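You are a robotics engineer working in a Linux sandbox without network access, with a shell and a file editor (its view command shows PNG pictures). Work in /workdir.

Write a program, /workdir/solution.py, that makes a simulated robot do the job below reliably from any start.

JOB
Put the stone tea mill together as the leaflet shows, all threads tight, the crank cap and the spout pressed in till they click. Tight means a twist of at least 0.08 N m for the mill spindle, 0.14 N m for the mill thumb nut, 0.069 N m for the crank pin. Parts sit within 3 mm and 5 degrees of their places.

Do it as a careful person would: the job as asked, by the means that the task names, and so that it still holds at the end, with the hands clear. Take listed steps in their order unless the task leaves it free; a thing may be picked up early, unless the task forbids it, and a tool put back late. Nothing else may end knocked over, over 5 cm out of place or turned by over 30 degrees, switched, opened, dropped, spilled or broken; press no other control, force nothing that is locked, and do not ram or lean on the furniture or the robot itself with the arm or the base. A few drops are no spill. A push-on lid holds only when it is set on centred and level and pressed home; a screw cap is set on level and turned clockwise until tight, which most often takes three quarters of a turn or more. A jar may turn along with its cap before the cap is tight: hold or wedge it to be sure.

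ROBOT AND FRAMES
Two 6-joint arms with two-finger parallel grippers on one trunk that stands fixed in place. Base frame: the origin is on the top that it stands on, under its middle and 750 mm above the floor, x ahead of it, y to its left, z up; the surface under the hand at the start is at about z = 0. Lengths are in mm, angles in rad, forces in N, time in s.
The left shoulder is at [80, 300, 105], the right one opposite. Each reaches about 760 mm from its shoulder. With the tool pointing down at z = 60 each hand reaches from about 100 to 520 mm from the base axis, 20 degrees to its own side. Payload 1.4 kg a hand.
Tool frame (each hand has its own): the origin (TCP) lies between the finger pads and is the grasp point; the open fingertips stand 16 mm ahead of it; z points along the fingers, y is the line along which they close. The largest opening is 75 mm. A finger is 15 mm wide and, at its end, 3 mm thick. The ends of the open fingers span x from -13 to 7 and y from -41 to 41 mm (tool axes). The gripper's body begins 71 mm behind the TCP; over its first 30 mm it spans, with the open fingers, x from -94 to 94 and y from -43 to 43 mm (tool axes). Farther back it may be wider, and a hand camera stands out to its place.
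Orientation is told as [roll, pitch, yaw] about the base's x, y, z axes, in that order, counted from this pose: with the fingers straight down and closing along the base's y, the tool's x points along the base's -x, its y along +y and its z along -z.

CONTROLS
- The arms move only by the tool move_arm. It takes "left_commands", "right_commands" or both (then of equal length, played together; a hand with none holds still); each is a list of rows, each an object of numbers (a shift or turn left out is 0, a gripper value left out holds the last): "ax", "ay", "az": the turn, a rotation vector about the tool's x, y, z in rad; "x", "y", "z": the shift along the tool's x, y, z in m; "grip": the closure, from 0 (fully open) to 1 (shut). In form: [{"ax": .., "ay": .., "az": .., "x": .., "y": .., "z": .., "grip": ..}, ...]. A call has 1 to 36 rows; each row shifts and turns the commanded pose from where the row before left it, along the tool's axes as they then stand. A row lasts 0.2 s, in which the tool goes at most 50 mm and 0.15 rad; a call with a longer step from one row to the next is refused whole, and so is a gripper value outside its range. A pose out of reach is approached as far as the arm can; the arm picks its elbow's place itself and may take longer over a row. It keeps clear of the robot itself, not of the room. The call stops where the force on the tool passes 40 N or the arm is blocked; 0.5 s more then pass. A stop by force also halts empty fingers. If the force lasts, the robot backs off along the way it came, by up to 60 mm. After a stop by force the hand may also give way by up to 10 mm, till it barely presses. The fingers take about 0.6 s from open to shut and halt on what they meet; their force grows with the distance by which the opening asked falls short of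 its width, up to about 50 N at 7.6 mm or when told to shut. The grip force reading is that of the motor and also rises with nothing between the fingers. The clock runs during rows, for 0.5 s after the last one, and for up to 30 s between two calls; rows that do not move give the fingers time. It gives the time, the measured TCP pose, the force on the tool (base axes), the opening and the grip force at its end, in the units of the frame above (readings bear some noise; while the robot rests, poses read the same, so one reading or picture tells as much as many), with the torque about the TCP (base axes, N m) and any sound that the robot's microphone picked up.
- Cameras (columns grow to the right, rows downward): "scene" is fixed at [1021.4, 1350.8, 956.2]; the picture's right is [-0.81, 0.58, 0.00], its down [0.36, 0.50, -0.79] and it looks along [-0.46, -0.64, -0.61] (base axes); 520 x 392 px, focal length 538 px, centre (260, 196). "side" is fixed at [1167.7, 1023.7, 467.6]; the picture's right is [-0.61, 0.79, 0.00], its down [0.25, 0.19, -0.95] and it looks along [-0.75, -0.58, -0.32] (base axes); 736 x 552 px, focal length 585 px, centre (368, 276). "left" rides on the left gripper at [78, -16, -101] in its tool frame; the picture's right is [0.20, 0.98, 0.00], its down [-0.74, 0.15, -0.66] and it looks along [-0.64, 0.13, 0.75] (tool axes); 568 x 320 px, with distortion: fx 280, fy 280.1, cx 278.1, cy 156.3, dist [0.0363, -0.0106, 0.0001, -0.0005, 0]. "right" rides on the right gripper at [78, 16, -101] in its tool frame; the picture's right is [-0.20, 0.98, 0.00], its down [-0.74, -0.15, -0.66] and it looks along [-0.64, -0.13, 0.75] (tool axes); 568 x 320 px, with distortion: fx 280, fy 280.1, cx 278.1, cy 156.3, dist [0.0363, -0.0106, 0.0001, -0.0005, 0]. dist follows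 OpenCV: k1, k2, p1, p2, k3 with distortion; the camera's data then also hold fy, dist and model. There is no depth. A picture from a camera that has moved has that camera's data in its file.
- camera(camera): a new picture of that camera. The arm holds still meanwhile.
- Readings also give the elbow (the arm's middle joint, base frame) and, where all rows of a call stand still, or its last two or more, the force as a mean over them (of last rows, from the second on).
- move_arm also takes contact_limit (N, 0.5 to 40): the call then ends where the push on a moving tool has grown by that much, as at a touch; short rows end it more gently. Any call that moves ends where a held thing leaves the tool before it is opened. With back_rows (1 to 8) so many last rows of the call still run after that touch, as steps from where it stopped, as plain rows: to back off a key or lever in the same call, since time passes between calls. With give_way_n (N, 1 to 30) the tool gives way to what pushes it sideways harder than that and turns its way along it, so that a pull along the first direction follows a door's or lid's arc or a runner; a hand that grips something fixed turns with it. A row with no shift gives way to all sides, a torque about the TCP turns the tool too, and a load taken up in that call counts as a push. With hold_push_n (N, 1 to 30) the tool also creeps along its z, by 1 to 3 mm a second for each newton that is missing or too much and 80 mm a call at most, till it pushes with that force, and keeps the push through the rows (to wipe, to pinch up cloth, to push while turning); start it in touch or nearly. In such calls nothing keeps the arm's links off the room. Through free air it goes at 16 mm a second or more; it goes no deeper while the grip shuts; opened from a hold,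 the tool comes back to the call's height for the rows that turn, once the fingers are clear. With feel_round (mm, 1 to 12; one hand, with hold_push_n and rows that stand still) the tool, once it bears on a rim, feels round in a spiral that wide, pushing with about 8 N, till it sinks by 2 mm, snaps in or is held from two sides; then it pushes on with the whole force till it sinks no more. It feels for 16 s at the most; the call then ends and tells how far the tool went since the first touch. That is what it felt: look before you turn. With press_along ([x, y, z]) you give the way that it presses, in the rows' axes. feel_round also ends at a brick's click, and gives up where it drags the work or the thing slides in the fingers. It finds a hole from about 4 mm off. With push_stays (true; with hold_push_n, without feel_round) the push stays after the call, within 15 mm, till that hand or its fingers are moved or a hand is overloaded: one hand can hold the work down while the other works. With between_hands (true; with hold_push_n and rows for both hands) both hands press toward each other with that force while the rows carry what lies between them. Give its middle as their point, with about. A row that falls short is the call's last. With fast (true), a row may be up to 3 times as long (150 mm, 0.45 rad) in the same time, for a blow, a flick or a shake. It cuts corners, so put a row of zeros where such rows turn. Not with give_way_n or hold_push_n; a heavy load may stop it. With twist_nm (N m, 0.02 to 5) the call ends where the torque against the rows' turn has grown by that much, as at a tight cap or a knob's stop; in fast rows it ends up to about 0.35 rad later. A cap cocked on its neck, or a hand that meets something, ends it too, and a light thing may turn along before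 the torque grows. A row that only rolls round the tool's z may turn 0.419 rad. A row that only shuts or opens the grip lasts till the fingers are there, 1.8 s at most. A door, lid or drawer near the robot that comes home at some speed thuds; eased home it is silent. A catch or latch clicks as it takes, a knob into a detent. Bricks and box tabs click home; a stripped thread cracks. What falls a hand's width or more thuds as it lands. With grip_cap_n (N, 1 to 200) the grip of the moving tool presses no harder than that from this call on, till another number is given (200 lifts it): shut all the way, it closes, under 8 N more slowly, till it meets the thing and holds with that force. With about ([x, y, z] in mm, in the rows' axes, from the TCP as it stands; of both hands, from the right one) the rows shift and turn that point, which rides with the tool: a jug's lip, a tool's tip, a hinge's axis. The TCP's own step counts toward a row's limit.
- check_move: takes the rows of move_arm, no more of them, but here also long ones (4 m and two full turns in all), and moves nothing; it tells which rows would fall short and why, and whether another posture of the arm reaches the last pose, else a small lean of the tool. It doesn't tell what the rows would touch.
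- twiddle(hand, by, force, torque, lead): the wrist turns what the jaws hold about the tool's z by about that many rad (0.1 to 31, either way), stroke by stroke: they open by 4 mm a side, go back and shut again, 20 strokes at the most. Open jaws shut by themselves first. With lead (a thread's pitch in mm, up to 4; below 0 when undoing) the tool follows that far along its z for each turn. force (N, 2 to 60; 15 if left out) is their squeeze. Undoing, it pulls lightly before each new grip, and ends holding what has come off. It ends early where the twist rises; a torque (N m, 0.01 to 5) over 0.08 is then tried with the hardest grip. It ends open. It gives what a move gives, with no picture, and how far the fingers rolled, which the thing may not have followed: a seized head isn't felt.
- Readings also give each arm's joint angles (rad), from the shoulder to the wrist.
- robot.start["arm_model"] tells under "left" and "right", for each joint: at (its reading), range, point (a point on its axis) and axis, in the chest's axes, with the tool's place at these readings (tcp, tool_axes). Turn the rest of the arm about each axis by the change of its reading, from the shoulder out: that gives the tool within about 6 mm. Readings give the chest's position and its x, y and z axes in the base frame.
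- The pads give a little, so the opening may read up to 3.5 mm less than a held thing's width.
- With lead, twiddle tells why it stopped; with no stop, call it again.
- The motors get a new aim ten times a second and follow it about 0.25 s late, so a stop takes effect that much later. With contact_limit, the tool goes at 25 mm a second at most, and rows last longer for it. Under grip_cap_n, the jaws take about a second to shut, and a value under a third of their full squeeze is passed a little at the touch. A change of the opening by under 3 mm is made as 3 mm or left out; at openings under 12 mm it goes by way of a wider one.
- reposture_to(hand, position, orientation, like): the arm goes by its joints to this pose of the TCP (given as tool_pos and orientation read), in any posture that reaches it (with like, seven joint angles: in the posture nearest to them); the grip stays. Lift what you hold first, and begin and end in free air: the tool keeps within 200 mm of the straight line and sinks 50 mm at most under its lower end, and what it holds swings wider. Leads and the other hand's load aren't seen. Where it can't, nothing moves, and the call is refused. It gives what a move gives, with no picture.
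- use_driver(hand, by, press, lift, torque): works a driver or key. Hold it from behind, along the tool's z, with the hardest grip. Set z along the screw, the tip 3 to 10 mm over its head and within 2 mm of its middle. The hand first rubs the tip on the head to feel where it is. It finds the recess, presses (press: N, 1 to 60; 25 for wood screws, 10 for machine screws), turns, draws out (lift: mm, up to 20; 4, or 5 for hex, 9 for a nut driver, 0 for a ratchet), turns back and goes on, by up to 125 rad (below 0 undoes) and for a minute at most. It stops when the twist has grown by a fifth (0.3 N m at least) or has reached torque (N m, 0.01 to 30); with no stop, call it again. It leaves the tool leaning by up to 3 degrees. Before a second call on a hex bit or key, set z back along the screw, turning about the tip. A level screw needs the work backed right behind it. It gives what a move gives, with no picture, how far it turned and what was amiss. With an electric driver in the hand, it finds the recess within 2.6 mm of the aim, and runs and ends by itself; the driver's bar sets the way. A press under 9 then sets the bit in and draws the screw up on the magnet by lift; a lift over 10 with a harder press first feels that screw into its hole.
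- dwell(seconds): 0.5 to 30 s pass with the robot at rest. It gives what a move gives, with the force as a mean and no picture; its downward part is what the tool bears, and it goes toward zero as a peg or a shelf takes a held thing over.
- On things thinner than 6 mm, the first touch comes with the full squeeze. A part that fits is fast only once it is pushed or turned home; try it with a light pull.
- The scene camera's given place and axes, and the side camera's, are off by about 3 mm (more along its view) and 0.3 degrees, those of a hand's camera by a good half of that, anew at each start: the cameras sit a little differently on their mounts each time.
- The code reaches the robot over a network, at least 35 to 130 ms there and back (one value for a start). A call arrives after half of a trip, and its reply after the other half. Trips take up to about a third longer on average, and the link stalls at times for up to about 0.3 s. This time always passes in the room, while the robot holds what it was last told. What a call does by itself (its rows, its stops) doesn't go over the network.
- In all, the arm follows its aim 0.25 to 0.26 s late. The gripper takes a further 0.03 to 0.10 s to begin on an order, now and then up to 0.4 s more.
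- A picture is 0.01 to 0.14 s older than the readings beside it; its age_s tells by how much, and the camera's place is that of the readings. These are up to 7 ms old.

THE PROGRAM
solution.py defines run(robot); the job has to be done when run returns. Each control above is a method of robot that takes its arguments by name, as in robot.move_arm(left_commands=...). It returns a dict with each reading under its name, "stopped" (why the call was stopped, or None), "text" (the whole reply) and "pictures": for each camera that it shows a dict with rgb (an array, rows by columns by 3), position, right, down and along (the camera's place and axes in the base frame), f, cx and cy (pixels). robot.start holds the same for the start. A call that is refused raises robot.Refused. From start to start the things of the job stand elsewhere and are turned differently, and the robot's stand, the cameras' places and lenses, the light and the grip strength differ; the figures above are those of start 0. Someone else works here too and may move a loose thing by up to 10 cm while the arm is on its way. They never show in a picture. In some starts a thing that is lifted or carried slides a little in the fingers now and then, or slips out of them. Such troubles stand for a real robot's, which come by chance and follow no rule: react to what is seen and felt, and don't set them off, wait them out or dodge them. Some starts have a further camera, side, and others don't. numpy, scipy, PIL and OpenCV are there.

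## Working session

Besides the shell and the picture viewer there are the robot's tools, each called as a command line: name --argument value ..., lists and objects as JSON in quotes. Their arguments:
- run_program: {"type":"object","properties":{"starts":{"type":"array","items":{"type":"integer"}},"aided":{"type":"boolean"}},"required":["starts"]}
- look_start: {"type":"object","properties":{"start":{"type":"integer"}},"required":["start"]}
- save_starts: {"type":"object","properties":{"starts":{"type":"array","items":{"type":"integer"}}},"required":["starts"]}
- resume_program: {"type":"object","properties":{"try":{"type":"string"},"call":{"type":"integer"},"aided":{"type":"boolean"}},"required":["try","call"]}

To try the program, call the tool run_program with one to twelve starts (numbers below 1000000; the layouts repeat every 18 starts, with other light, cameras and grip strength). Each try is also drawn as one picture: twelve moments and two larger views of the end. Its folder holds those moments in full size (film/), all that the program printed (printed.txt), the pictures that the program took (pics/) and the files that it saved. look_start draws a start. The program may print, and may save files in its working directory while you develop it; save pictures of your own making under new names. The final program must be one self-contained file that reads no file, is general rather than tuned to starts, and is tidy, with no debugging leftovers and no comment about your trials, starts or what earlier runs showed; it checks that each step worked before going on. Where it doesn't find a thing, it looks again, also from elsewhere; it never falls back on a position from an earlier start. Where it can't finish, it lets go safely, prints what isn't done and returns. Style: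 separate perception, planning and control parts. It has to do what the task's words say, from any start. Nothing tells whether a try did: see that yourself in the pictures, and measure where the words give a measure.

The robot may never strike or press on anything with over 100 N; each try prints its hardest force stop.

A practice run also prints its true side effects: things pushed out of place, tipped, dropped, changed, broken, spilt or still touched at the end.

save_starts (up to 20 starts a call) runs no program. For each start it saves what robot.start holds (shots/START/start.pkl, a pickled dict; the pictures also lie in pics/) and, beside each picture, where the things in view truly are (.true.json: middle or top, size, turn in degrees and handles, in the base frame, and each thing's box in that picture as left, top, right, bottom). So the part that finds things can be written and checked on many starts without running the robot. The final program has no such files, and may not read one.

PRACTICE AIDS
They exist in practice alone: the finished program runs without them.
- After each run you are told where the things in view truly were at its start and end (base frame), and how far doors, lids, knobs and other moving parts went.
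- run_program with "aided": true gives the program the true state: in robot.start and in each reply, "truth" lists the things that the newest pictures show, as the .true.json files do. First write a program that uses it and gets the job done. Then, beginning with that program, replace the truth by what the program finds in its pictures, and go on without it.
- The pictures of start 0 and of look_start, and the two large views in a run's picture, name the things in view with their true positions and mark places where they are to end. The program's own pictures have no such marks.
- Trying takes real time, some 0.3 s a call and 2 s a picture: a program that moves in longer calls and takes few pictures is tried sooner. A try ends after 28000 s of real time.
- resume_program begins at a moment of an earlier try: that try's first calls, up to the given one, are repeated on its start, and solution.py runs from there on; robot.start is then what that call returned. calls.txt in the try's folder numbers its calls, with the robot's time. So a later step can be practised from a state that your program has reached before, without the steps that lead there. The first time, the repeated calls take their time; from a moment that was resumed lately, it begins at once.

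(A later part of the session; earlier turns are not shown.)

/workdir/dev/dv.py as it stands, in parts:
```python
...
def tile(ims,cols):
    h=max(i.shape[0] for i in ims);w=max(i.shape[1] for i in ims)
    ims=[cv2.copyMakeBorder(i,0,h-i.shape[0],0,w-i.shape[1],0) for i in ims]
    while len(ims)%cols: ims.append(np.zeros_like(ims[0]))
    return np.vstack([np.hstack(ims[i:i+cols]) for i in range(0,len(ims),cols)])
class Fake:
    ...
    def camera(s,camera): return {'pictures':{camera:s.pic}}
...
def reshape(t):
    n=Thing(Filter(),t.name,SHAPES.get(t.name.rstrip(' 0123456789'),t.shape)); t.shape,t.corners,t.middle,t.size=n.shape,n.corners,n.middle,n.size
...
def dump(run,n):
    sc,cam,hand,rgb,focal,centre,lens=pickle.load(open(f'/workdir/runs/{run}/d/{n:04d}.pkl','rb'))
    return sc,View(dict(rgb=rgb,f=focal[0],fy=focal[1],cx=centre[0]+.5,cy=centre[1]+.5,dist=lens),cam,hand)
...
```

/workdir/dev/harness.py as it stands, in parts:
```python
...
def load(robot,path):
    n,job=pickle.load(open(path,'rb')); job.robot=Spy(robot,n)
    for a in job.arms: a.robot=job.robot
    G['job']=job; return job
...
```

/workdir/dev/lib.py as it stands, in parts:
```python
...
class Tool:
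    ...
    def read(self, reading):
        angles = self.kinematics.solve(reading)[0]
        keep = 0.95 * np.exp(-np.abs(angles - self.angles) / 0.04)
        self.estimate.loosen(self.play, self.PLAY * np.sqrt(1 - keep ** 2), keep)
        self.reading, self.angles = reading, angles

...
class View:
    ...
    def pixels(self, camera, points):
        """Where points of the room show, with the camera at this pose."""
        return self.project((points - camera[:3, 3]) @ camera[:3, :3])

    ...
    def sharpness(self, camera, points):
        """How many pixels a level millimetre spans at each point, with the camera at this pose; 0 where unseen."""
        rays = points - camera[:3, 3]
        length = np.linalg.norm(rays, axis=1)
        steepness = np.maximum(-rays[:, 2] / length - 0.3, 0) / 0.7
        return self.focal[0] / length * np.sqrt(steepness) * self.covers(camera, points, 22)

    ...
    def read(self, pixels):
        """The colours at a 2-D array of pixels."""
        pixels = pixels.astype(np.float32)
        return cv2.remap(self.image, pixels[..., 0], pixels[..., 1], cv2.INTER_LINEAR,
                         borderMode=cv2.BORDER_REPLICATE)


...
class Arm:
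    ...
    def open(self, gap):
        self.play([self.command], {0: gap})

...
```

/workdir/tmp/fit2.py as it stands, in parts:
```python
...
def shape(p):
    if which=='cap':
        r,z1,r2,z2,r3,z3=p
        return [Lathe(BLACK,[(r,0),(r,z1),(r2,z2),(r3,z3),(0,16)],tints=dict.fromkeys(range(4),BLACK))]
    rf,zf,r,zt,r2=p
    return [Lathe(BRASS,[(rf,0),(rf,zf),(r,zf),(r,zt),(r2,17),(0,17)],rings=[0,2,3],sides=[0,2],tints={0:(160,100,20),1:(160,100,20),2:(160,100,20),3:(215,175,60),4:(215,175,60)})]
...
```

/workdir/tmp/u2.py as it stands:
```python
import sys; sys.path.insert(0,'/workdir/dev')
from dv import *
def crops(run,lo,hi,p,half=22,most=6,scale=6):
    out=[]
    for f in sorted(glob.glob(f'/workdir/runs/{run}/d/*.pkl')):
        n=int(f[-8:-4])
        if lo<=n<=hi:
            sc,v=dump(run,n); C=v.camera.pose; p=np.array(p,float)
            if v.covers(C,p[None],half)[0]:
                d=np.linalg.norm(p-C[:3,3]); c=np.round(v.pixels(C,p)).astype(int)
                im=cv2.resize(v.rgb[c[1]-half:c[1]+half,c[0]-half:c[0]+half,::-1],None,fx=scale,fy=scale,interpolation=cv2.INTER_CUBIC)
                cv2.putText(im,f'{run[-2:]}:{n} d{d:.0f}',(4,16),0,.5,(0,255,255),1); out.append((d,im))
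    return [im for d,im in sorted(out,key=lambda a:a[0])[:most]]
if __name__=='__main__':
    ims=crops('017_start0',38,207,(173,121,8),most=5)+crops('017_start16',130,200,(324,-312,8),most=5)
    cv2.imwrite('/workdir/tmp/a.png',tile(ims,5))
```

```bash
cd /workdir && cat src/30_perception.py
```

```text
# ======================================================================================================
# Perception
# ======================================================================================================

class Filter:
    """One Gaussian over all that is uncertain: the arms' errors, the cameras' mounts, the things' poses."""

    def __init__(self):
        self.mean, self.cov = np.zeros(0), np.zeros((0, 0))

    def add(self, sigmas):
        block = slice(len(self.mean), len(self.mean) + len(sigmas))
        self.mean, self.cov = np.pad(self.mean, (0, len(sigmas))), np.pad(self.cov, (0, len(sigmas)))
        self.renew(block, sigmas)
        return block

    def renew(self, block, sigmas, rows=None):
        """Start a block anew, as the given combination of the present errors plus noise."""
        rows = np.zeros((len(sigmas), len(self.mean))) if rows is None else rows
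        shared = rows @ self.cov
        self.mean[block] = 0
        self.cov[block, :], self.cov[:, block] = shared, shared.T
        self.cov[block, block] = shared @ rows.T + np.diag(np.square(sigmas))

    def loosen(self, block, sigmas, keep=1.0):
        """Let a block fade by the factor keep and take on noise."""
        keep = np.broadcast_to(keep, len(sigmas))
        self.mean[block] *= keep
        self.cov[block, :] *= keep[:, None]
        self.cov[:, block] *= keep
        self.cov[block, block] += np.diag(np.square(sigmas))


def spread(across, along, tilt, yaw):
    """The sigmas of a pose's six errors."""
    return np.array([across, across, along, tilt, tilt, yaw], float)


class Frame:
    """Something with an uncertain pose, which rides on its parent (None: the table)."""

    def __init__(self, estimate):
        self.estimate, self.block = estimate, estimate.add(np.zeros(6))
        self.parent, self.nominal = None, None

    @property
    def local(self):
        return self.nominal @ nudge(self.estimate.mean[self.block])

    @property
    def pose(self):
        return self.local if self.parent is None else self.parent.pose @ self.local

    def slopes(self):
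        """How the pose moves with each entry of the filter, as twists about the base's origin."""
        rows = np.zeros((6, len(self.estimate.mean))) if self.parent is None else self.parent.slopes()
        rows[:, self.block] += adjoint(self.pose)
        return rows

    def put(self, parent, local, sigmas):
        self.parent, self.nominal = parent, rigid(local)
        self.estimate.renew(self.block, sigmas)

    def hand_to(self, parent, sigmas):
        """Ride on another parent from now on, keeping what is known."""
        here, rows = self.pose, self.slopes() - (0 if parent is None else parent.slopes())
        self.parent, self.nominal = parent, rigid(here if parent is None else inverse(parent.pose) @ here)
        self.estimate.renew(self.block, sigmas, adjoint(inverse(here)) @ rows)

    def loosen(self, sigmas, about=None, twist=None):
        """Allow for a chance move, and make a guessed one, along the own axes or those of a frame given in
        the parent's."""
        about = np.eye(4) if about is None else inverse(self.local) @ about
        root = adjoint(about) * sigmas
        self.estimate.cov[self.block, self.block] += root @ root.T
        if twist is not None:
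            self.nominal = rigid(self.local @ about @ nudge(twist) @ inverse(about))
            self.estimate.mean[self.block] = 0

    def rides_on(self, other):
        """Whether it rides on another frame, or on any of a class of them."""
        return (other in (self.parent, type(self.parent))
                or isinstance(self.parent, Frame) and self.parent.rides_on(other))


class Thing(Frame):
    """A rigid thing. One that is lost keeps its last pose, as an obstacle, until it is found again. Its haunts
    are the places on other things that are made for it, as pairs of a thing and a pose on it. Its rests are the
    ways in which it can lie on the origin, the upright one first. Its anchor is where a hand or a peg last had it."""

    LOST, SIGHTED, SURE = range(3)

    def __init__(self, estimate, name, shape):
        super().__init__(estimate)
        self.name, self.shape, self.trust = name, shape, Thing.LOST
        self.anchor, self.haunts = None, []
        self.corners = np.vstack([solid.corners for solid in shape])
        self.middle, self.size = ball_round(self.corners)
        self.outline = self.corners[ConvexHull(self.corners).vertices]
        self.rests = [np.eye(4)] + [laid(self.corners, np.array(fall[0]) * DEG) for fall in FALLS.get(name, ())]

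    @property
    def known(self):
        return self.nominal is not None and (not isinstance(self.parent, Thing) or self.parent.known)

    @property
    def lost(self):
        return self.trust == Thing.LOST or isinstance(self.parent, Thing) and self.parent.lost

    @property
    def rest(self):
        return max(self.rests, key=lambda rest: rest[2, :3] @ self.pose[2, :3])

    @property
    def fallen(self):
        return self.rest is not self.rests[0]

    def put(self, parent, local, sigmas):
        if isinstance(self.parent, Tool):
            self.anchor = self.pose[:3, 3]
        super().put(parent, local, sigmas)

    def nearness(self, places):
        """How plausible (0 to 1) each place is for it, seeing where its anchor is."""
        return 1 if self.anchor is None else 1 / (1 + (((places - self.anchor)[..., :2] / 250) ** 2).sum(-1) ** 2)

    def _fall(self, rest):
        return FALLS[self.name][np.argmax([rest is one for one in self.rests[1:]])]

    def patch(self, rest):
        """The colour, the middle and the radius of the patch by which it is spotted when it lies in this way."""
        colour, middle, radius = PATCHES[self.name]
        return (colour, middle, radius) if rest is self.rests[0] else (self._fall(rest)[1], self.middle, radius)

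    def looks(self, rest):
        """The shape that it shows when it lies in this way."""
        return self.shape if rest is self.rests[0] else self._fall(rest)[2] or self.shape

    def turns(self, rest):
        """Whether its turn about the vertical matters when it lies in this way."""
        return self.name in TURNED or abs(rest[2, 2]) < 0.5

    def stir(self, across, along=0.0, yaw=0.0, swing=0.0):
        """Allow for a chance move on what it lies on, after a guessed swing about the vertical."""
        level = shift(*carry(self.local @ inverse(self.rest), (0, 0, 0)))
        self.loosen(spread(across, along, 0, yaw * self.turns(self.rest)), level, np.r_[[0] * 5, swing])

    def lay(self, frame, across, yaw):
        """Take it to lie at about this pose, by itself."""
        self.put(None, frame, spread(0.3, 0.3, 0.002, 0))
        self.stir(across, 0, yaw)

    def settle(self):
        """Take it to have come to rest on the table, below where it is."""
        if self.name not in TURNED:
            self.loosen(np.zeros(6), twist=np.r_[[0] * 5, np.arctan2(*-self.pose[2, 1::-1])])
        ground = self.pose @ inverse(self.rest)
        self.lay(upright(*ground[:2, 3], 0, yaw_of(ground)) @ self.rest, 2.5 + 10 * tilt_of(ground), 0.03)

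    def distance(self, points):
        """How far each point lies outside the thing."""
        local = carry(inverse(self.pose), points)
        return np.min([solid.distance(local) for solid in self.shape], 0)


class Tool:
    """Where a hand truly is: its reading, put right by the joints' offsets, sag and play, and the stand."""

    PLAY = np.array([0.002, 0.0015, 0.0015, 0.0015, 0.002, 0.003])
    parent = None

    def __init__(self, estimate, kinematics, reading):
        self.estimate, self.kinematics = estimate, kinematics
        self.stand = estimate.add(spread(5, 5, 0.008, 0.008))
        self.joints = estimate.add([0.03] * 6 + [0.02] * 3 + [0.006] * 3)
        self.play = estimate.add(self.PLAY)
        self.reading, self.angles = reading, kinematics.solve(reading)[0]
        self.load = 0.0

    def read(self, reading):
        angles = self.kinematics.solve(reading)[0]
        keep = 0.95 * np.exp(-np.abs(angles - self.angles) / 0.04)
        self.estimate.loosen(self.play, self.PLAY * np.sqrt(1 - keep ** 2), keep)
        self.reading, self.angles = reading, angles

    def _layout(self, angles):
        """The joints' twists, and how each joint's error follows from the filter's entries."""
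        tool, points, axes = self.kinematics.forward(angles)
        levers = np.cross(tool[:3, 3] - points, -UP)
        sag = np.diag((levers * axes).sum(1) / 400)[:, 1:4]
        return tool, np.c_[np.cross(points, axes), axes].T, np.c_[np.eye(6), sag, sag * self.load / 6]

    def _error(self, angles):
        tool, _, mix = self._layout(angles)
        mean = self.estimate.mean
        bent = self.kinematics.forward(angles + mix @ mean[self.joints] + mean[self.play])[0]
        base = shift(*self.kinematics.base)
        return base @ nudge(mean[self.stand]) @ inverse(base) @ bent @ inverse(tool)

    @property
    def pose(self):
        return self._error(self.angles) @ self.reading

    def slopes(self):
        _, twists, mix = self._layout(self.angles)
        rows = np.zeros((6, len(self.estimate.mean)))
        rows[:, self.stand] = adjoint(shift(*self.kinematics.base))
        rows[:, self.joints], rows[:, self.play] = twists @ mix, twists
        return rows

    def angles_for(self, true_poses):
        """The true joint angles for many poses, and by how much their readings stay within the ranges."""
        mean, base = self.estimate.mean, shift(*self.kinematics.base)
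        angles, stretch = self.kinematics.solve(base @ nudge(-mean[self.stand]) @ inverse(base) @ true_poses)
        readings = angles - mean[self.joints][:6] - np.r_[0, 0.7 * mean[self.joints][6:9], 0, 0]
        return angles, np.minimum(stretch, self.kinematics.margin(readings))

    def reading_for(self, true_pose, rounds=3):
        """What the readings will be when the hand is truly at this pose."""
        reading = true_pose
        for _ in range(rounds):
            reading = inverse(self._error(self.kinematics.solve(reading)[0])) @ true_pose
        return reading


def picture_pose(picture):
    axes = np.array([picture["right"], picture["down"], picture["along"]], float).T
    return pose(Rotation.from_matrix(axes).as_matrix(), picture["position"])


class View:
    """A picture with its lens, the camera's frame and the hand in front of it, if any."""

    def __init__(self, picture, camera, hand=None):
        self.rgb = picture["rgb"]
        self.image = cv2.GaussianBlur(self.rgb.astype(np.float32), (0, 0), 0.7)
        self.size = np.array(self.rgb.shape[1::-1])
        self.focal = np.array([picture["f"], picture.get("fy", picture["f"])], float)
        self.centre = np.array([picture["cx"], picture["cy"]]) - 0.5
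        self.lens = np.array(picture.get("dist", np.zeros(5)), float)
        self.camera, self.hand = camera, hand
        self._gradients = {}

    @cached_property
    def clear(self):
        """Which pixels the hand leaves free."""
        pixels = np.mgrid[2:self.size[1]:4, 2:self.size[0]:4][::-1]
        hidden = np.zeros(pixels.shape[1:], np.uint8)
        if self.hand:
            mount = self.camera.local
            rays = self.rays(pixels.reshape(2, -1).T) @ mount[:3, :3].T
            hidden[:] = np.isfinite(cast([(self.hand, np.eye(4))], mount[:3, 3], rays)[0]).reshape(hidden.shape)
        return cv2.resize(cv2.dilate(hidden, np.ones((3, 3))), tuple(self.size), interpolation=cv2.INTER_NEAREST) == 0

    def pixels(self, camera, points):
        """Where points of the room show, with the camera at this pose."""
        return self.project((points - camera[:3, 3]) @ camera[:3, :3])

    def covers(self, camera, points, margin=3):
        """Which points of the room lie in the picture and not behind the hand."""
        pixels = self.pixels(camera, points)
        x, y = np.moveaxis(pixels.clip(0, self.size - 1).astype(int), -1, 0)
        return ((points - camera[:3, 3]) @ camera[:3, 2] > 50) & self.inside(pixels, margin) & self.clear[y, x]

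    def sharpness(self, camera, points):
        """How many pixels a level millimetre spans at each point, with the camera at this pose; 0 where unseen."""
        rays = points - camera[:3, 3]
        length = np.linalg.norm(rays, axis=1)
        steepness = np.maximum(-rays[:, 2] / length - 0.3, 0) / 0.7
        return self.focal[0] / length * np.sqrt(steepness) * self.covers(camera, points, 22)

    def gradients(self, level):
        """The colour gradients along x and y of the picture halved so many times."""
        if level not in self._gradients:
            image = self.image
            for _ in range(level):
                image = cv2.pyrDown(image)
            self._gradients[level] = [cv2.Sobel(image, cv2.CV_32F, *order, scale=1 / 8) for order in ((1, 0), (0, 1))]
        return self._gradients[level]

    def project(self, points):
        """The pixels of points given in the camera's frame."""
        x, y = np.moveaxis(points[..., :2] / np.maximum(points[..., 2:], 1.0), -1, 0)
        k1, k2, p1, p2, k3 = self.lens
        r2 = np.minimum(x * x + y * y, 2.5)
        gain = 1 + r2 * (k1 + r2 * (k2 + r2 * k3))
        bent = x * gain + 2 * p1 * x * y + p2 * (r2 + 2 * x * x), y * gain + p1 * (r2 + 2 * y * y) + 2 * p2 * x * y
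        return np.stack(bent, -1) * self.focal + self.centre

    def rays(self, pixels):
        """The directions of pixels in the camera's frame."""
        matrix = np.array([[self.focal[0], 0, self.centre[0]], [0, self.focal[1], self.centre[1]], [0, 0, 1]])
        flat = cv2.undistortPoints(np.array(pixels, float).reshape(-1, 1, 2), matrix, self.lens)[:, 0]
        return np.c_[flat, np.ones(len(flat))]

    def inside(self, pixels, margin=3):
        return ((pixels > margin) & (pixels < self.size - 1 - margin)).all(-1)

    def read(self, pixels):
        """The colours at a 2-D array of pixels."""
        pixels = pixels.astype(np.float32)
        return cv2.remap(self.image, pixels[..., 0], pixels[..., 1], cv2.INTER_LINEAR,
                         borderMode=cv2.BORDER_REPLICATE)


def cast(bodies, eye, rays):
    """For each ray: how far it gets among the (shape, pose) bodies, the colour it meets and the body's number."""
    reach, owner = np.full(len(rays), np.inf), np.full(len(rays), -1)
    colour, squares = np.tile(np.array(TABLE, float), (len(rays), 1)), (rays ** 2).sum(1)
    for number, (shape, frame) in enumerate(bodies):
        local_eye, local_rays = carry(inverse(frame), eye), rays @ frame[:3, :3]
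        for solid in shape:
            apart = solid.middle - local_eye
            near = np.flatnonzero(apart @ apart - (local_rays @ apart) ** 2 / squares < solid.size ** 2)
            if len(near):
                t, met = solid.hit(local_eye, local_rays[near])
                nearer = t < reach[near]
                near = near[nearer]
                reach[near], colour[near], owner[near] = t[nearer], met[nearer], number
    return reach, colour, owner


class Edges:
    """The points at which a shape should show edges in a view, and the step in colour expected at each."""

    def __init__(self, view, camera, shape, frame, bodies, mask=None, spacing=5.0):
        """bodies holds all that stands in the view, the shape too; mask is a body that only hides."""
        eye, to_camera = camera[:3, 3], inverse(camera)
        step = spacing * max(np.linalg.norm(frame[:3, 3] - eye), 100) / view.focal[0]
        step = min(step, max(step / 2, max(solid.size for solid in shape) / 10))
        local_eye = carry(inverse(frame), eye)
        curves = [(*curve, solid.shiny) for solid in shape for curve in solid.curves(local_eye, step)]
        counts = [len(curve[0]) for curve in curves]
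        points = carry(frame, np.vstack([curve[0] for curve in curves]))
        seen = carry(to_camera, points)
        pixels = view.project(seen)
        index = np.flatnonzero((seen[:, 2] > 20) & view.inside(pixels))
        points, pixels = points[index], pixels[index]
        tangents = np.vstack([curve[1] for curve in curves])[index] @ frame[:3, :3].T

        rays = points - eye
        length = np.linalg.norm(rays, axis=1, keepdims=True)
        across = unit(np.cross(rays, tangents))
        aside = across * 1.2 * length / view.focal[0]
        bodies = bodies + ([mask] if mask else [])
        reach, colour, owner = cast(bodies, eye, np.vstack([rays, rays + aside, rays - aside]))
        reach, colour, owner = reach.reshape(3, -1), np.sqrt(colour).reshape(3, -1, 3), owner.reshape(3, -1)
        change = colour[1] - colour[2]
        good = (reach[0] > 1 - 2 / length[:, 0]) & (np.linalg.norm(change, axis=1) > 1)
        if mask:
            good &= (owner != len(bodies) - 1).all(0)

        normals = unit(view.project(carry(to_camera, points + 0.5 * tangents)) - pixels) @ [[0, 1], [-1, 0]]
        scale = ((view.project(carry(to_camera, points + 0.1 * across)) - pixels) * normals).sum(1)[:, None] / 0.1
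        pull = across * np.abs(scale)
        self.points, self.pixels, self.normals = points[good], pixels[good], (normals * np.sign(scale))[good]
        self.slopes = np.c_[pull, np.cross(points, pull)][good]
        self.change = unit(change)[good]
        self.curve = np.repeat(np.arange(len(curves)), counts)[index][good]
        shiny = np.repeat([curve[2] for curve in curves], counts)[index]
        self.doubt = np.maximum(0.5 * shiny, 0.25 * (owner[1] != owner[2]))[good]

    def __len__(self):
        return len(self.pixels)

    def measure(self, view, sigma, offset=(0, 0)):
        """How far along its normal each edge truly lies, and how clearly it shows (0 to 1)."""
        half = np.ceil(min(2.5 * sigma + 1, 10))
        steps = np.arange(-half - 1, half + 1.01, 0.5)
        line = (self.pixels + offset)[:, None] + steps[:, None] * self.normals[:, None]
        along = (self.normals @ [[0, 1], [-1, 0]])[:, None]
        colours = sum(view.read(line + a * along) for a in (-1.2, 0, 1.2)) / 3
        change = colours[:, 2:] - colours[:, :-2]
        agreed, size = np.einsum("nmc,nc->nm", change, self.change), np.linalg.norm(change, axis=2)
        strength = np.maximum(np.where(agreed > 0, (agreed + size) / 2, 0), size * self.doubt[:, None])
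        before, middle, after = strength[:, :-2], strength[:, 1:-1], strength[:, 2:]
        peaks = np.where((middle > before) & (middle >= after) & (middle > 3), middle, 0)
        places = steps[2:-2] + 0.25 * (before - after) / np.minimum(before - 2 * middle + after, -1e-6) * (peaks > 0)
        best = np.arange(len(self)), (np.tanh(peaks / 25) / (1 + (places / (2 * sigma)) ** 2)).argmax(1)
        return places[best], np.tanh(peaks[best] / 15)

    def matched(self, view):
        """Which edges show where they are drawn."""
        misses, clarity = self.measure(view, 0.45)
        return (clarity > 0) & (np.abs(misses) < 0.9)

    def hold(self, matched, moves):
        """The share of matched edges among those that tell against a move, for the mix of moves (columns of
        twists) for which it is least. A mere line or a ring says nothing of a slide or a turn along itself."""
        slopes = self.slopes @ moves / np.linalg.norm(self.slopes[:, :3], axis=1, keepdims=True)
        whole = slopes.T @ slopes + 0.5 * np.eye(slopes.shape[1])
        return np.linalg.eigvals(np.linalg.solve(whole, slopes[matched].T @ slopes[matched])).real.min()

    def information(self, misses, weights):
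        """The normal equations for the shape's twist; each curve may lie a little off as a whole."""
        weighted = self.slopes * weights[:, None]
        matrix, vector = weighted.T @ self.slopes, weighted.T @ misses
        for curve in np.unique(self.curve):
            own = self.curve == curve
            total, slope = weights[own].sum() + 1 / 0.25 ** 2, weighted[own].sum(0)
            matrix -= np.outer(slope, slope) / total
            vector -= slope * (weights[own] @ misses[own]) / total
        return matrix, vector

    def scores(self, view, radius, most=120, level=0):
        """How well the edges match the (halved) picture at each shift of up to radius of its pixels."""
        gradients = view.gradients(level)
        total = np.zeros((2 * radius + 1, 2 * radius + 1), np.float32)
        chosen = np.linspace(0, len(self) - 1, min(most, len(self))).astype(int)
        for i in chosen:
            low = np.round(self.pixels[i] / 2 ** level).astype(int) - radius
            (x0, y0), (x1, y1) = np.maximum(low, 0), np.minimum(low + 2 * radius + 1, gradients[0].shape[1::-1])
            gx, gy = (g[y0:y1, x0:x1] @ self.change[i].astype(np.float32) for g in gradients)
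            nx, ny = self.normals[i].tolist()
            across = nx * gx + ny * gy
            strength = np.maximum(across, -self.doubt[i] * across) - np.abs(ny * gx - nx * gy)
            total[y0 - low[1]:y1 - low[1], x0 - low[0]:x1 - low[0]] += np.tanh(np.maximum(strength, 0) / 8)
        return total / len(chosen)


class Scene:
    """The things on the table, and their fitting to pictures."""

    FLOOR = spread(0.1, 0.1, 0.002, 0.002)

    def __init__(self):
        self.estimate = Filter()
        self.things = {name: Thing(self.estimate, name, shape) for name, shape in SHAPES.items()}
        self["crank"].put(self["runner stone"], np.eye(4), np.zeros(6))
        for name, place in PEGS.items():
            self[name].haunts.append((self["peg board"], shift(*place)))
            self[name].put(*self[name].haunts[0], spread(0.4, 0.1, 0.005, 0))
        for name in ("crank", *PEGS):
            self[name].trust = Thing.SURE

    def __getitem__(self, name):
        return self.things[name]

    @property
    def known(self):
        return [thing for thing in self.things.values() if thing.known]

    @property
    def found(self):
        return [thing for thing in self.things.values() if not thing.lost]

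    def family(self, thing):
        """A thing and all that rides on it."""
        return [thing] + [other for other in self.things.values() if other.rides_on(thing) and other.trust]

    def forget_unsure(self):
        """Stop making room for bystanders that no picture has borne out."""
        for name in BYSTANDERS:
            if self[name].trust < Thing.SURE:
                self[name].nominal, self[name].trust = None, Thing.LOST

    @property
    def state(self):
        frames = [(thing, thing.parent, thing.nominal, thing.trust) for thing in self.things.values()]
        return self.estimate.mean.copy(), self.estimate.cov.copy(), frames

    @state.setter
    def state(self, state):
        self.estimate.mean, self.estimate.cov = state[0].copy(), state[1].copy()
        for thing, *values in state[2]:
            thing.parent, thing.nominal, thing.trust = values

    def in_view(self, view):
        to_camera, things = inverse(view.camera.pose), []
        slopes = view.size / 2 / view.focal
        for thing in self.found:
            seen = carry(to_camera @ thing.pose, thing.middle)
            if np.all(np.abs(seen[:2]) - slopes * seen[2] < thing.size * np.hypot(1, slopes)):
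                things.append(thing)
        return things

    def open_to(self, eye, points, but=(), tolerance=25):
        """Which points no thing hides from the eye."""
        rays = points - eye
        reach = cast([(thing.shape, thing.pose) for thing in self.found if thing not in but], eye, rays)[0]
        return reach > 1 - tolerance / np.linalg.norm(rays, axis=1)

    def ground(self, places):
        """The height of what lies at each place, and which thing that is (None: the table)."""
        eye, things = 1e5 * UP, [thing for thing in self.found if not thing.rides_on(Tool)]
        reach, _, owner = cast([(thing.shape, thing.pose) for thing in things], eye, places * (1, 1, 0) - eye)
        return eye[2] * (1 - np.minimum(reach, 1)), [(things + [None])[number] for number in owner]

    def edges(self, view, things, spacing=5.0):
        camera = view.camera.pose
        bodies = {thing: (thing.looks(thing.rest), thing.pose) for thing in self.in_view(view) + things}
        mask = view.hand and (view.hand, view.camera.parent.pose)
        return {thing: Edges(view, camera, *bodies[thing], list(bodies.values()), mask, spacing) for thing in things}

    def observe(self, view, things, least=0.4, near=False):
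        """Fit things to a picture. Return the share of matched edges of those that showed enough of them;
        the estimate takes in only the things whose share is at least as asked. near: they lie within a few
        pixels of where they are drawn."""
        estimate, shares = self.estimate, {}
        prior = estimate.mean.copy()
        edges = {thing: e for thing, e in self.edges(view, things).items() if len(e) >= 12}
        starts = {thing: (np.zeros(2), 2.5) if near else self._first_guess(view, thing, e)
                  for thing, e in edges.items()}
        while edges:
            cov, found = self._fit(view, edges, starts, prior)
            shares.update(found)
            worst = min(found, key=found.get)
            if found[worst] >= least:
                estimate.cov = cov
                break
            estimate.mean = prior.copy()
            del edges[worst]
        return shares

    def choose(self, view, things, guesses, least):
        """Fit things as they are, and unless that fits well also after each guess at how they moved. A fit's
        share is lessened by its guess's handicap and by how unlikely a shift it took. Keep the best fit if its
        share is at least as asked, and return that share; 1 if the picture doesn't show them."""
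        before = best = self.state
        top, block = 0.0, things[0].block
        for handicap, guess in [(0, None), *guesses]:
            if top + handicap < 0.9:
                if guess:
                    guess()
                mean, cov, _ = self.state
                share = np.mean(list(self.observe(view, things, 0).values()) or [0 if guess else 1])
                moved = (self.estimate.mean - mean)[block]
                share -= handicap + 0.02 * np.clip(moved @ np.linalg.pinv(cov[block, block], 1e-9) @ moved - 4, 0, 12)
                if share > top:
                    top, best = share, self.state
                self.state = before
        if top >= least:
            self.state = best
        return top

    def _first_guess(self, view, thing, edges):
        """A thing's likely shift in the picture, and how many pixels its edges may be off from there."""
        slopes = edges.slopes @ (thing.slopes() - view.camera.slopes())
        sigma = np.sqrt(np.percentile(((slopes @ self.estimate.cov) * slopes).sum(1), 85))
        if sigma < 2:
            return np.zeros(2), max(sigma, 0.8)
        radius = int(min(3 * sigma, 70))
        scores = cv2.GaussianBlur(edges.scores(view, radius), (0, 0), 1.0 if sigma < 8 else 1.5)
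        grid = np.mgrid[-radius:radius + 1, -radius:radius + 1]
        scores *= 1 - 0.02 * (grid ** 2).sum(0) / sigma ** 2
        best = np.unravel_index(scores.argmax(), scores.shape)
        return np.array(best[::-1], float) - radius, min(1 + sigma / 5, 3.0)

    def _fit(self, view, edges, starts, prior):
        """An iterated Kalman update. It moves the mean and returns the new covariance and the shares."""
        estimate, things = self.estimate, list(edges)
        rounds = 6 if max(sigma for _, sigma in starts.values()) > 1.5 else 4
        for step in range(rounds):
            edges = self.edges(view, things) if step else edges
            size, shares = 6 * len(things), {}
            matrix, floor, vector = np.zeros((size, size)), np.zeros((size, size)), np.zeros(size)
            for number, thing in enumerate(things):
                offset, sigma = starts[thing]
                offset, sigma = offset * (step == 0), sigma * (0.45 / sigma) ** (step / (rounds - 1))
                if len(edges[thing]) < 6:
                    shares[thing] = 0.0
                    continue
                misses, clarity = edges[thing].measure(view, sigma, offset)
                weights = clarity / (sigma ** 2 + misses ** 2)
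                own = slice(6 * number, 6 * number + 6)
                matrix[own, own], vector[own] = edges[thing].information(misses + edges[thing].normals @ offset,
                                                                         weights)
                root = adjoint(thing.pose) * self.FLOOR
                floor[own, own] = root @ root.T
                shares[thing] = float(np.mean((clarity > 0) & (np.abs(misses) < 0.9)))
            camera = view.camera.slopes()
            rows = np.vstack([thing.slopes() - camera for thing in things])
            shared = estimate.cov @ rows.T
            gain = shared @ np.linalg.inv(np.eye(size) + matrix @ (rows @ shared + floor))
            estimate.mean = prior + gain @ (vector + matrix @ rows @ (estimate.mean - prior))
        cov = estimate.cov - gain @ matrix @ shared.T
        return (cov + cov.T) / 2, shares
```

```bash
cd /workdir && cat > tmp/v1.py <<'P'
import sys; sys.path.insert(0,'/workdir/dev'); sys.path.insert(0,'/workdir/tmp')
from u2 import *
CASES={'nut0':('029_start0',82,310,(404,314,18)),'cap0':('029_start0',82,562,(417,366,12)),'nut4':('029_start4',83,323,(371,444,11)),'cap4':('029_start4',341,555,(640,566,10)),
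'cap5':('029_start5',99,356,(386,467,10)),'cap8':('029_start8',126,243,(146,-23,8)),'cap9':('029_start9',288,425,(338,435,10)),'cap11':('029_start11',461,610,(200,-72,10)),'cap12':('029_start12',164,284,(130,-152,10)),
'sleeve1':('029_start1',168,332,(315,64,8)),'sleeve13':('029_start13',301,422,(271,-11,-1)),'grip7':('029_start7',240,344,(306,131,9)),'grip13':('029_start13',160,234,(285,-425,11)),'pin12':('029_start12',423,480,(243,13,23)),
'spout1':('029_start1',333,463,(328,-324,3)),'spout3':('029_start3',290,631,(301,23,11)),'spout8':('029_start8',525,628,(406,236,9))}
if __name__=='__main__':
    ims=[]
    for k in sys.argv[1:]:
        c=crops(*CASES[k],half=36,most=6,scale=3); c+= [np.zeros((216,216,3),np.uint8)]*(6-len(c)); ims+=c
    cv2.imwrite('/workdir/tmp/a.png',tile(ims,6))
P
python3 tmp/v1.py nut0 cap0 nut4 cap4 cap5
```

```text
(no output)
```

View /workdir/tmp/a.png

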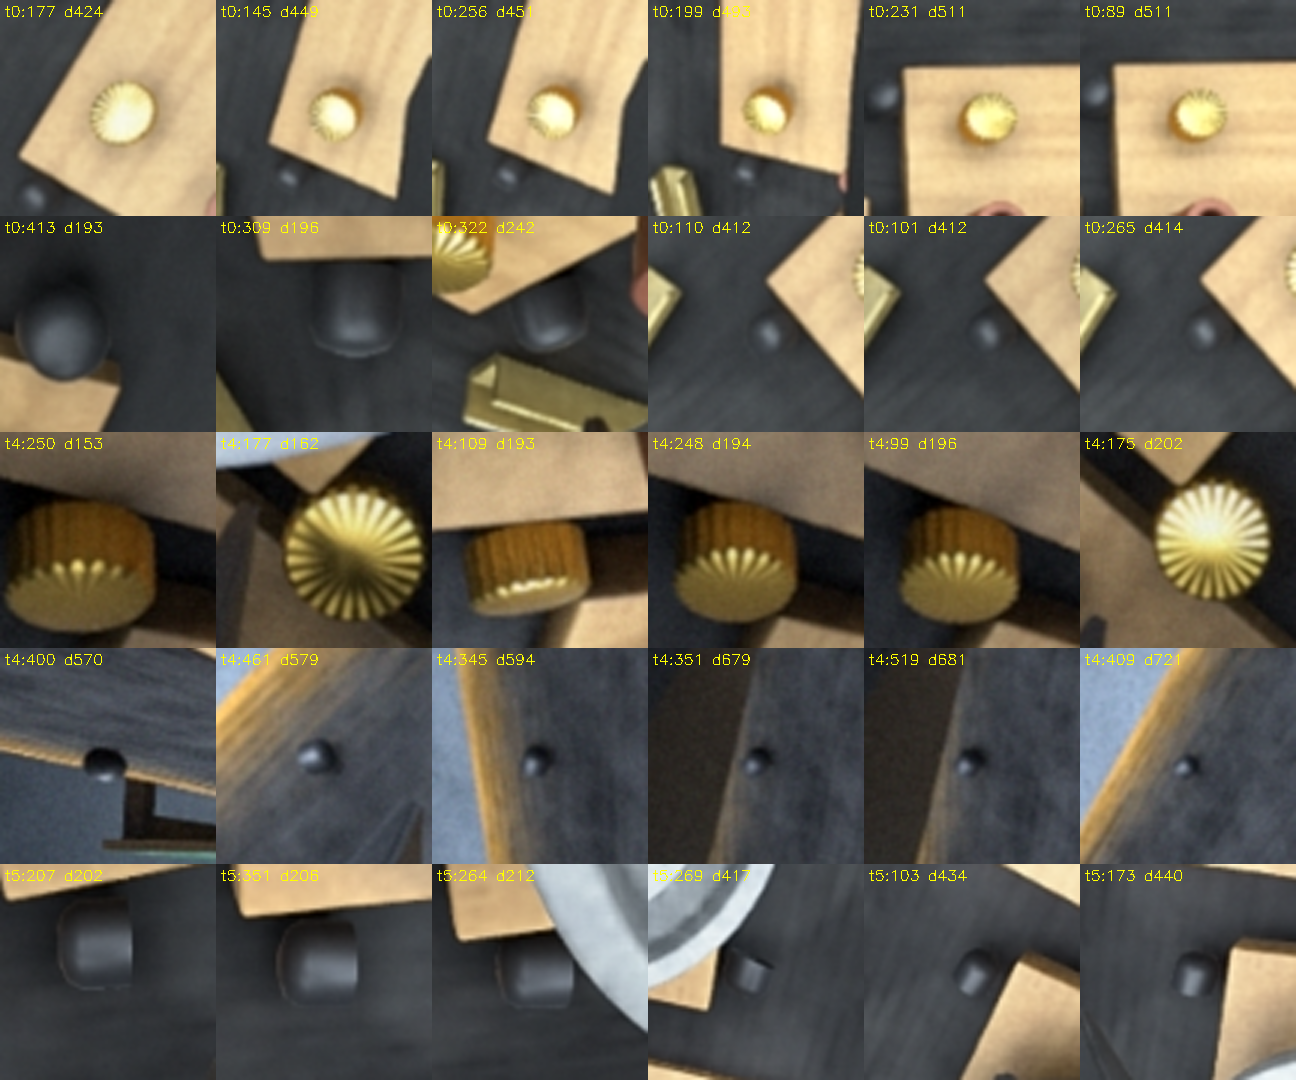

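```bash
cd /workdir && python3 tmp/v1.py cap8 cap9 cap11 cap12 sleeve1 sleeve13 && cp tmp/a.png tmp/b.png && python3 tmp/v1.py grip7 grip13 pin12 spout1 spout3 spout8
```

```text
(no output)
```

View /workdir/tmp/b.png

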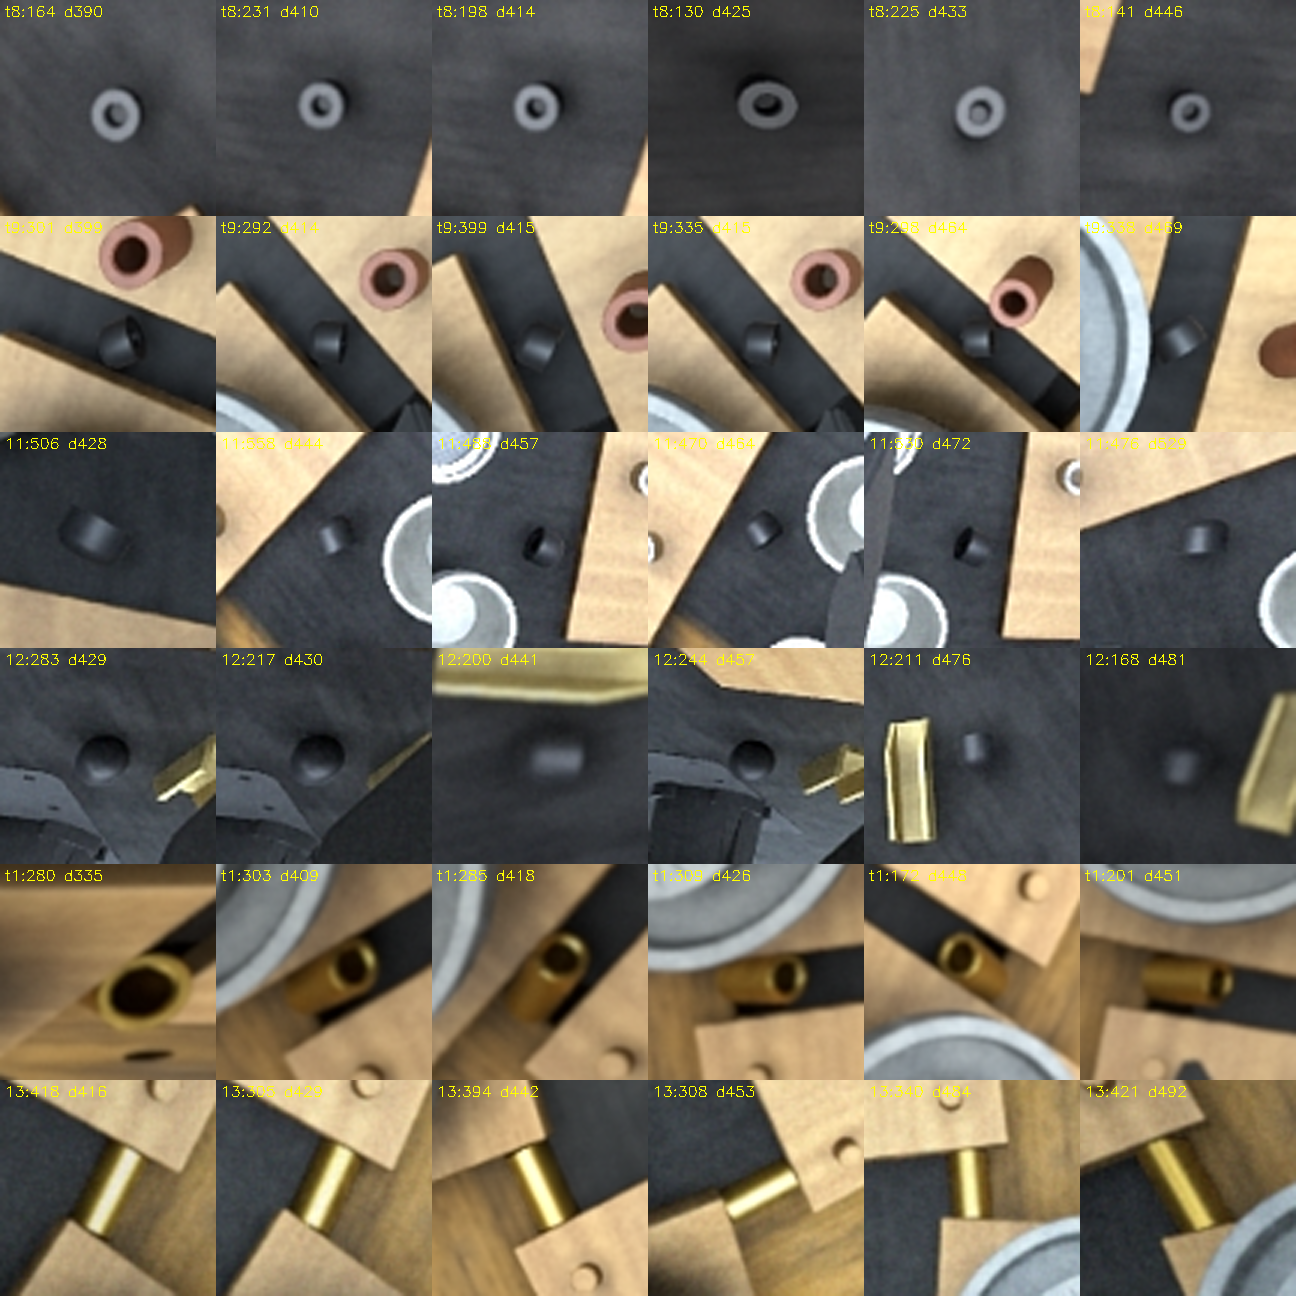

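View /workdir/tmp/a.png

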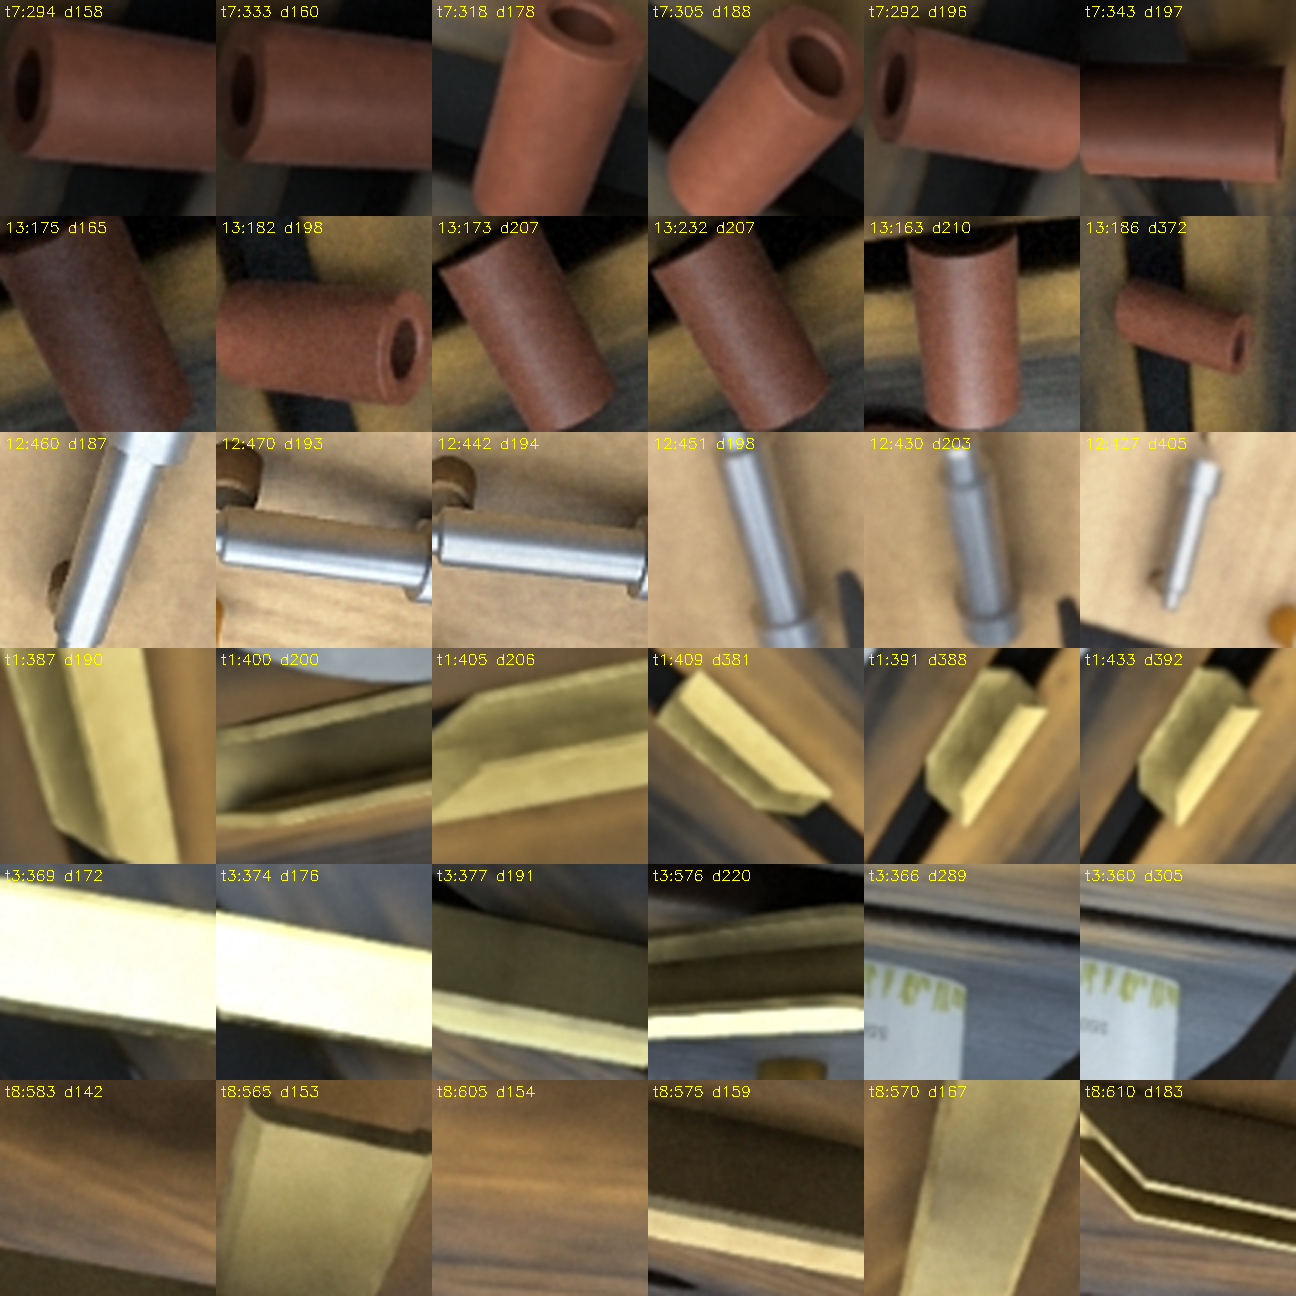

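```bash
cd /workdir && cat > tmp/v2.py <<'P'
import sys; sys.path.insert(0,'/workdir/dev')
from dv import *
def ortho(run,hi,step=2.):
    g=np.moveaxis(np.mgrid[700:-50:-step,950:-950:-step,:1][...,0],0,-1); best=np.zeros(g.shape[:2]); im=np.zeros((*g.shape[:2],3),np.uint8)
    for f in sorted(glob.glob(f'/workdir/runs/{run}/d/*.pkl')):
        n=int(f[-8:-4])
        if n>hi: break
        sc,v=dump(run,n); C=v.camera.pose; q=v.sharpness(C,g.reshape(-1,3)).reshape(g.shape[:2]); m=q>best
        im[m]=v.read(v.pixels(C,g))[m][:,::-1].clip(0,255); best=np.maximum(best,q)
    im=(255*(im/255.)**.7).astype(np.uint8)
    for x in range(0,700,100): cv2.putText(im,str(x),(0,int((700-x)/step)),0,.4,(0,255,255),1)
    for y in range(-800,900,200): cv2.putText(im,str(y),(int((950-y)/step),12),0,.4,(0,255,255),1)
    cv2.putText(im,run,(40,30),0,.5,(0,255,255),1); return im
if __name__=='__main__':
    cv2.imwrite('/workdir/tmp/a.png',tile([ortho('029_start%s'%k,int(sys.argv[1])) for k in sys.argv[2:]],1))
P
python3 tmp/v2.py 200 1 2 7 4; python3 -c "
import json,glob
print(json.load(open(glob.glob('/workdir/shots/1/pics/*scene*.true.json')[0]))['things'][:3])"
```

```text
[{'name': 'mill base', 'centre': [315.0, -73.0, 55.0], 'size': [250.0, 164.0, 110.0], 'yaw': -93.0, 'tilt': 0, 'foot_top_z': [0.0, 110.0], 'box': [198, 203, 318, 287]}, {'name': 'brass sleeve', 'centre': [320.0, 112.0, 30.0], 'size': [22.0, 22.0, 40.0], 'yaw': -89.0, 'tilt': 0, 'foot_top_z': [10.0, 50.0], 'box': [336, 242, 349, 260]}, {'name': 'runner stone', 'centre': [229.0, -313.0, 23.0], 'size': [141.0, 96.0, 46.0], 'yaw': 96.0, 'tilt': 0, 'foot_top_z': [0.0, 46.0], 'box': [138, 186, 197, 224]}]
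```

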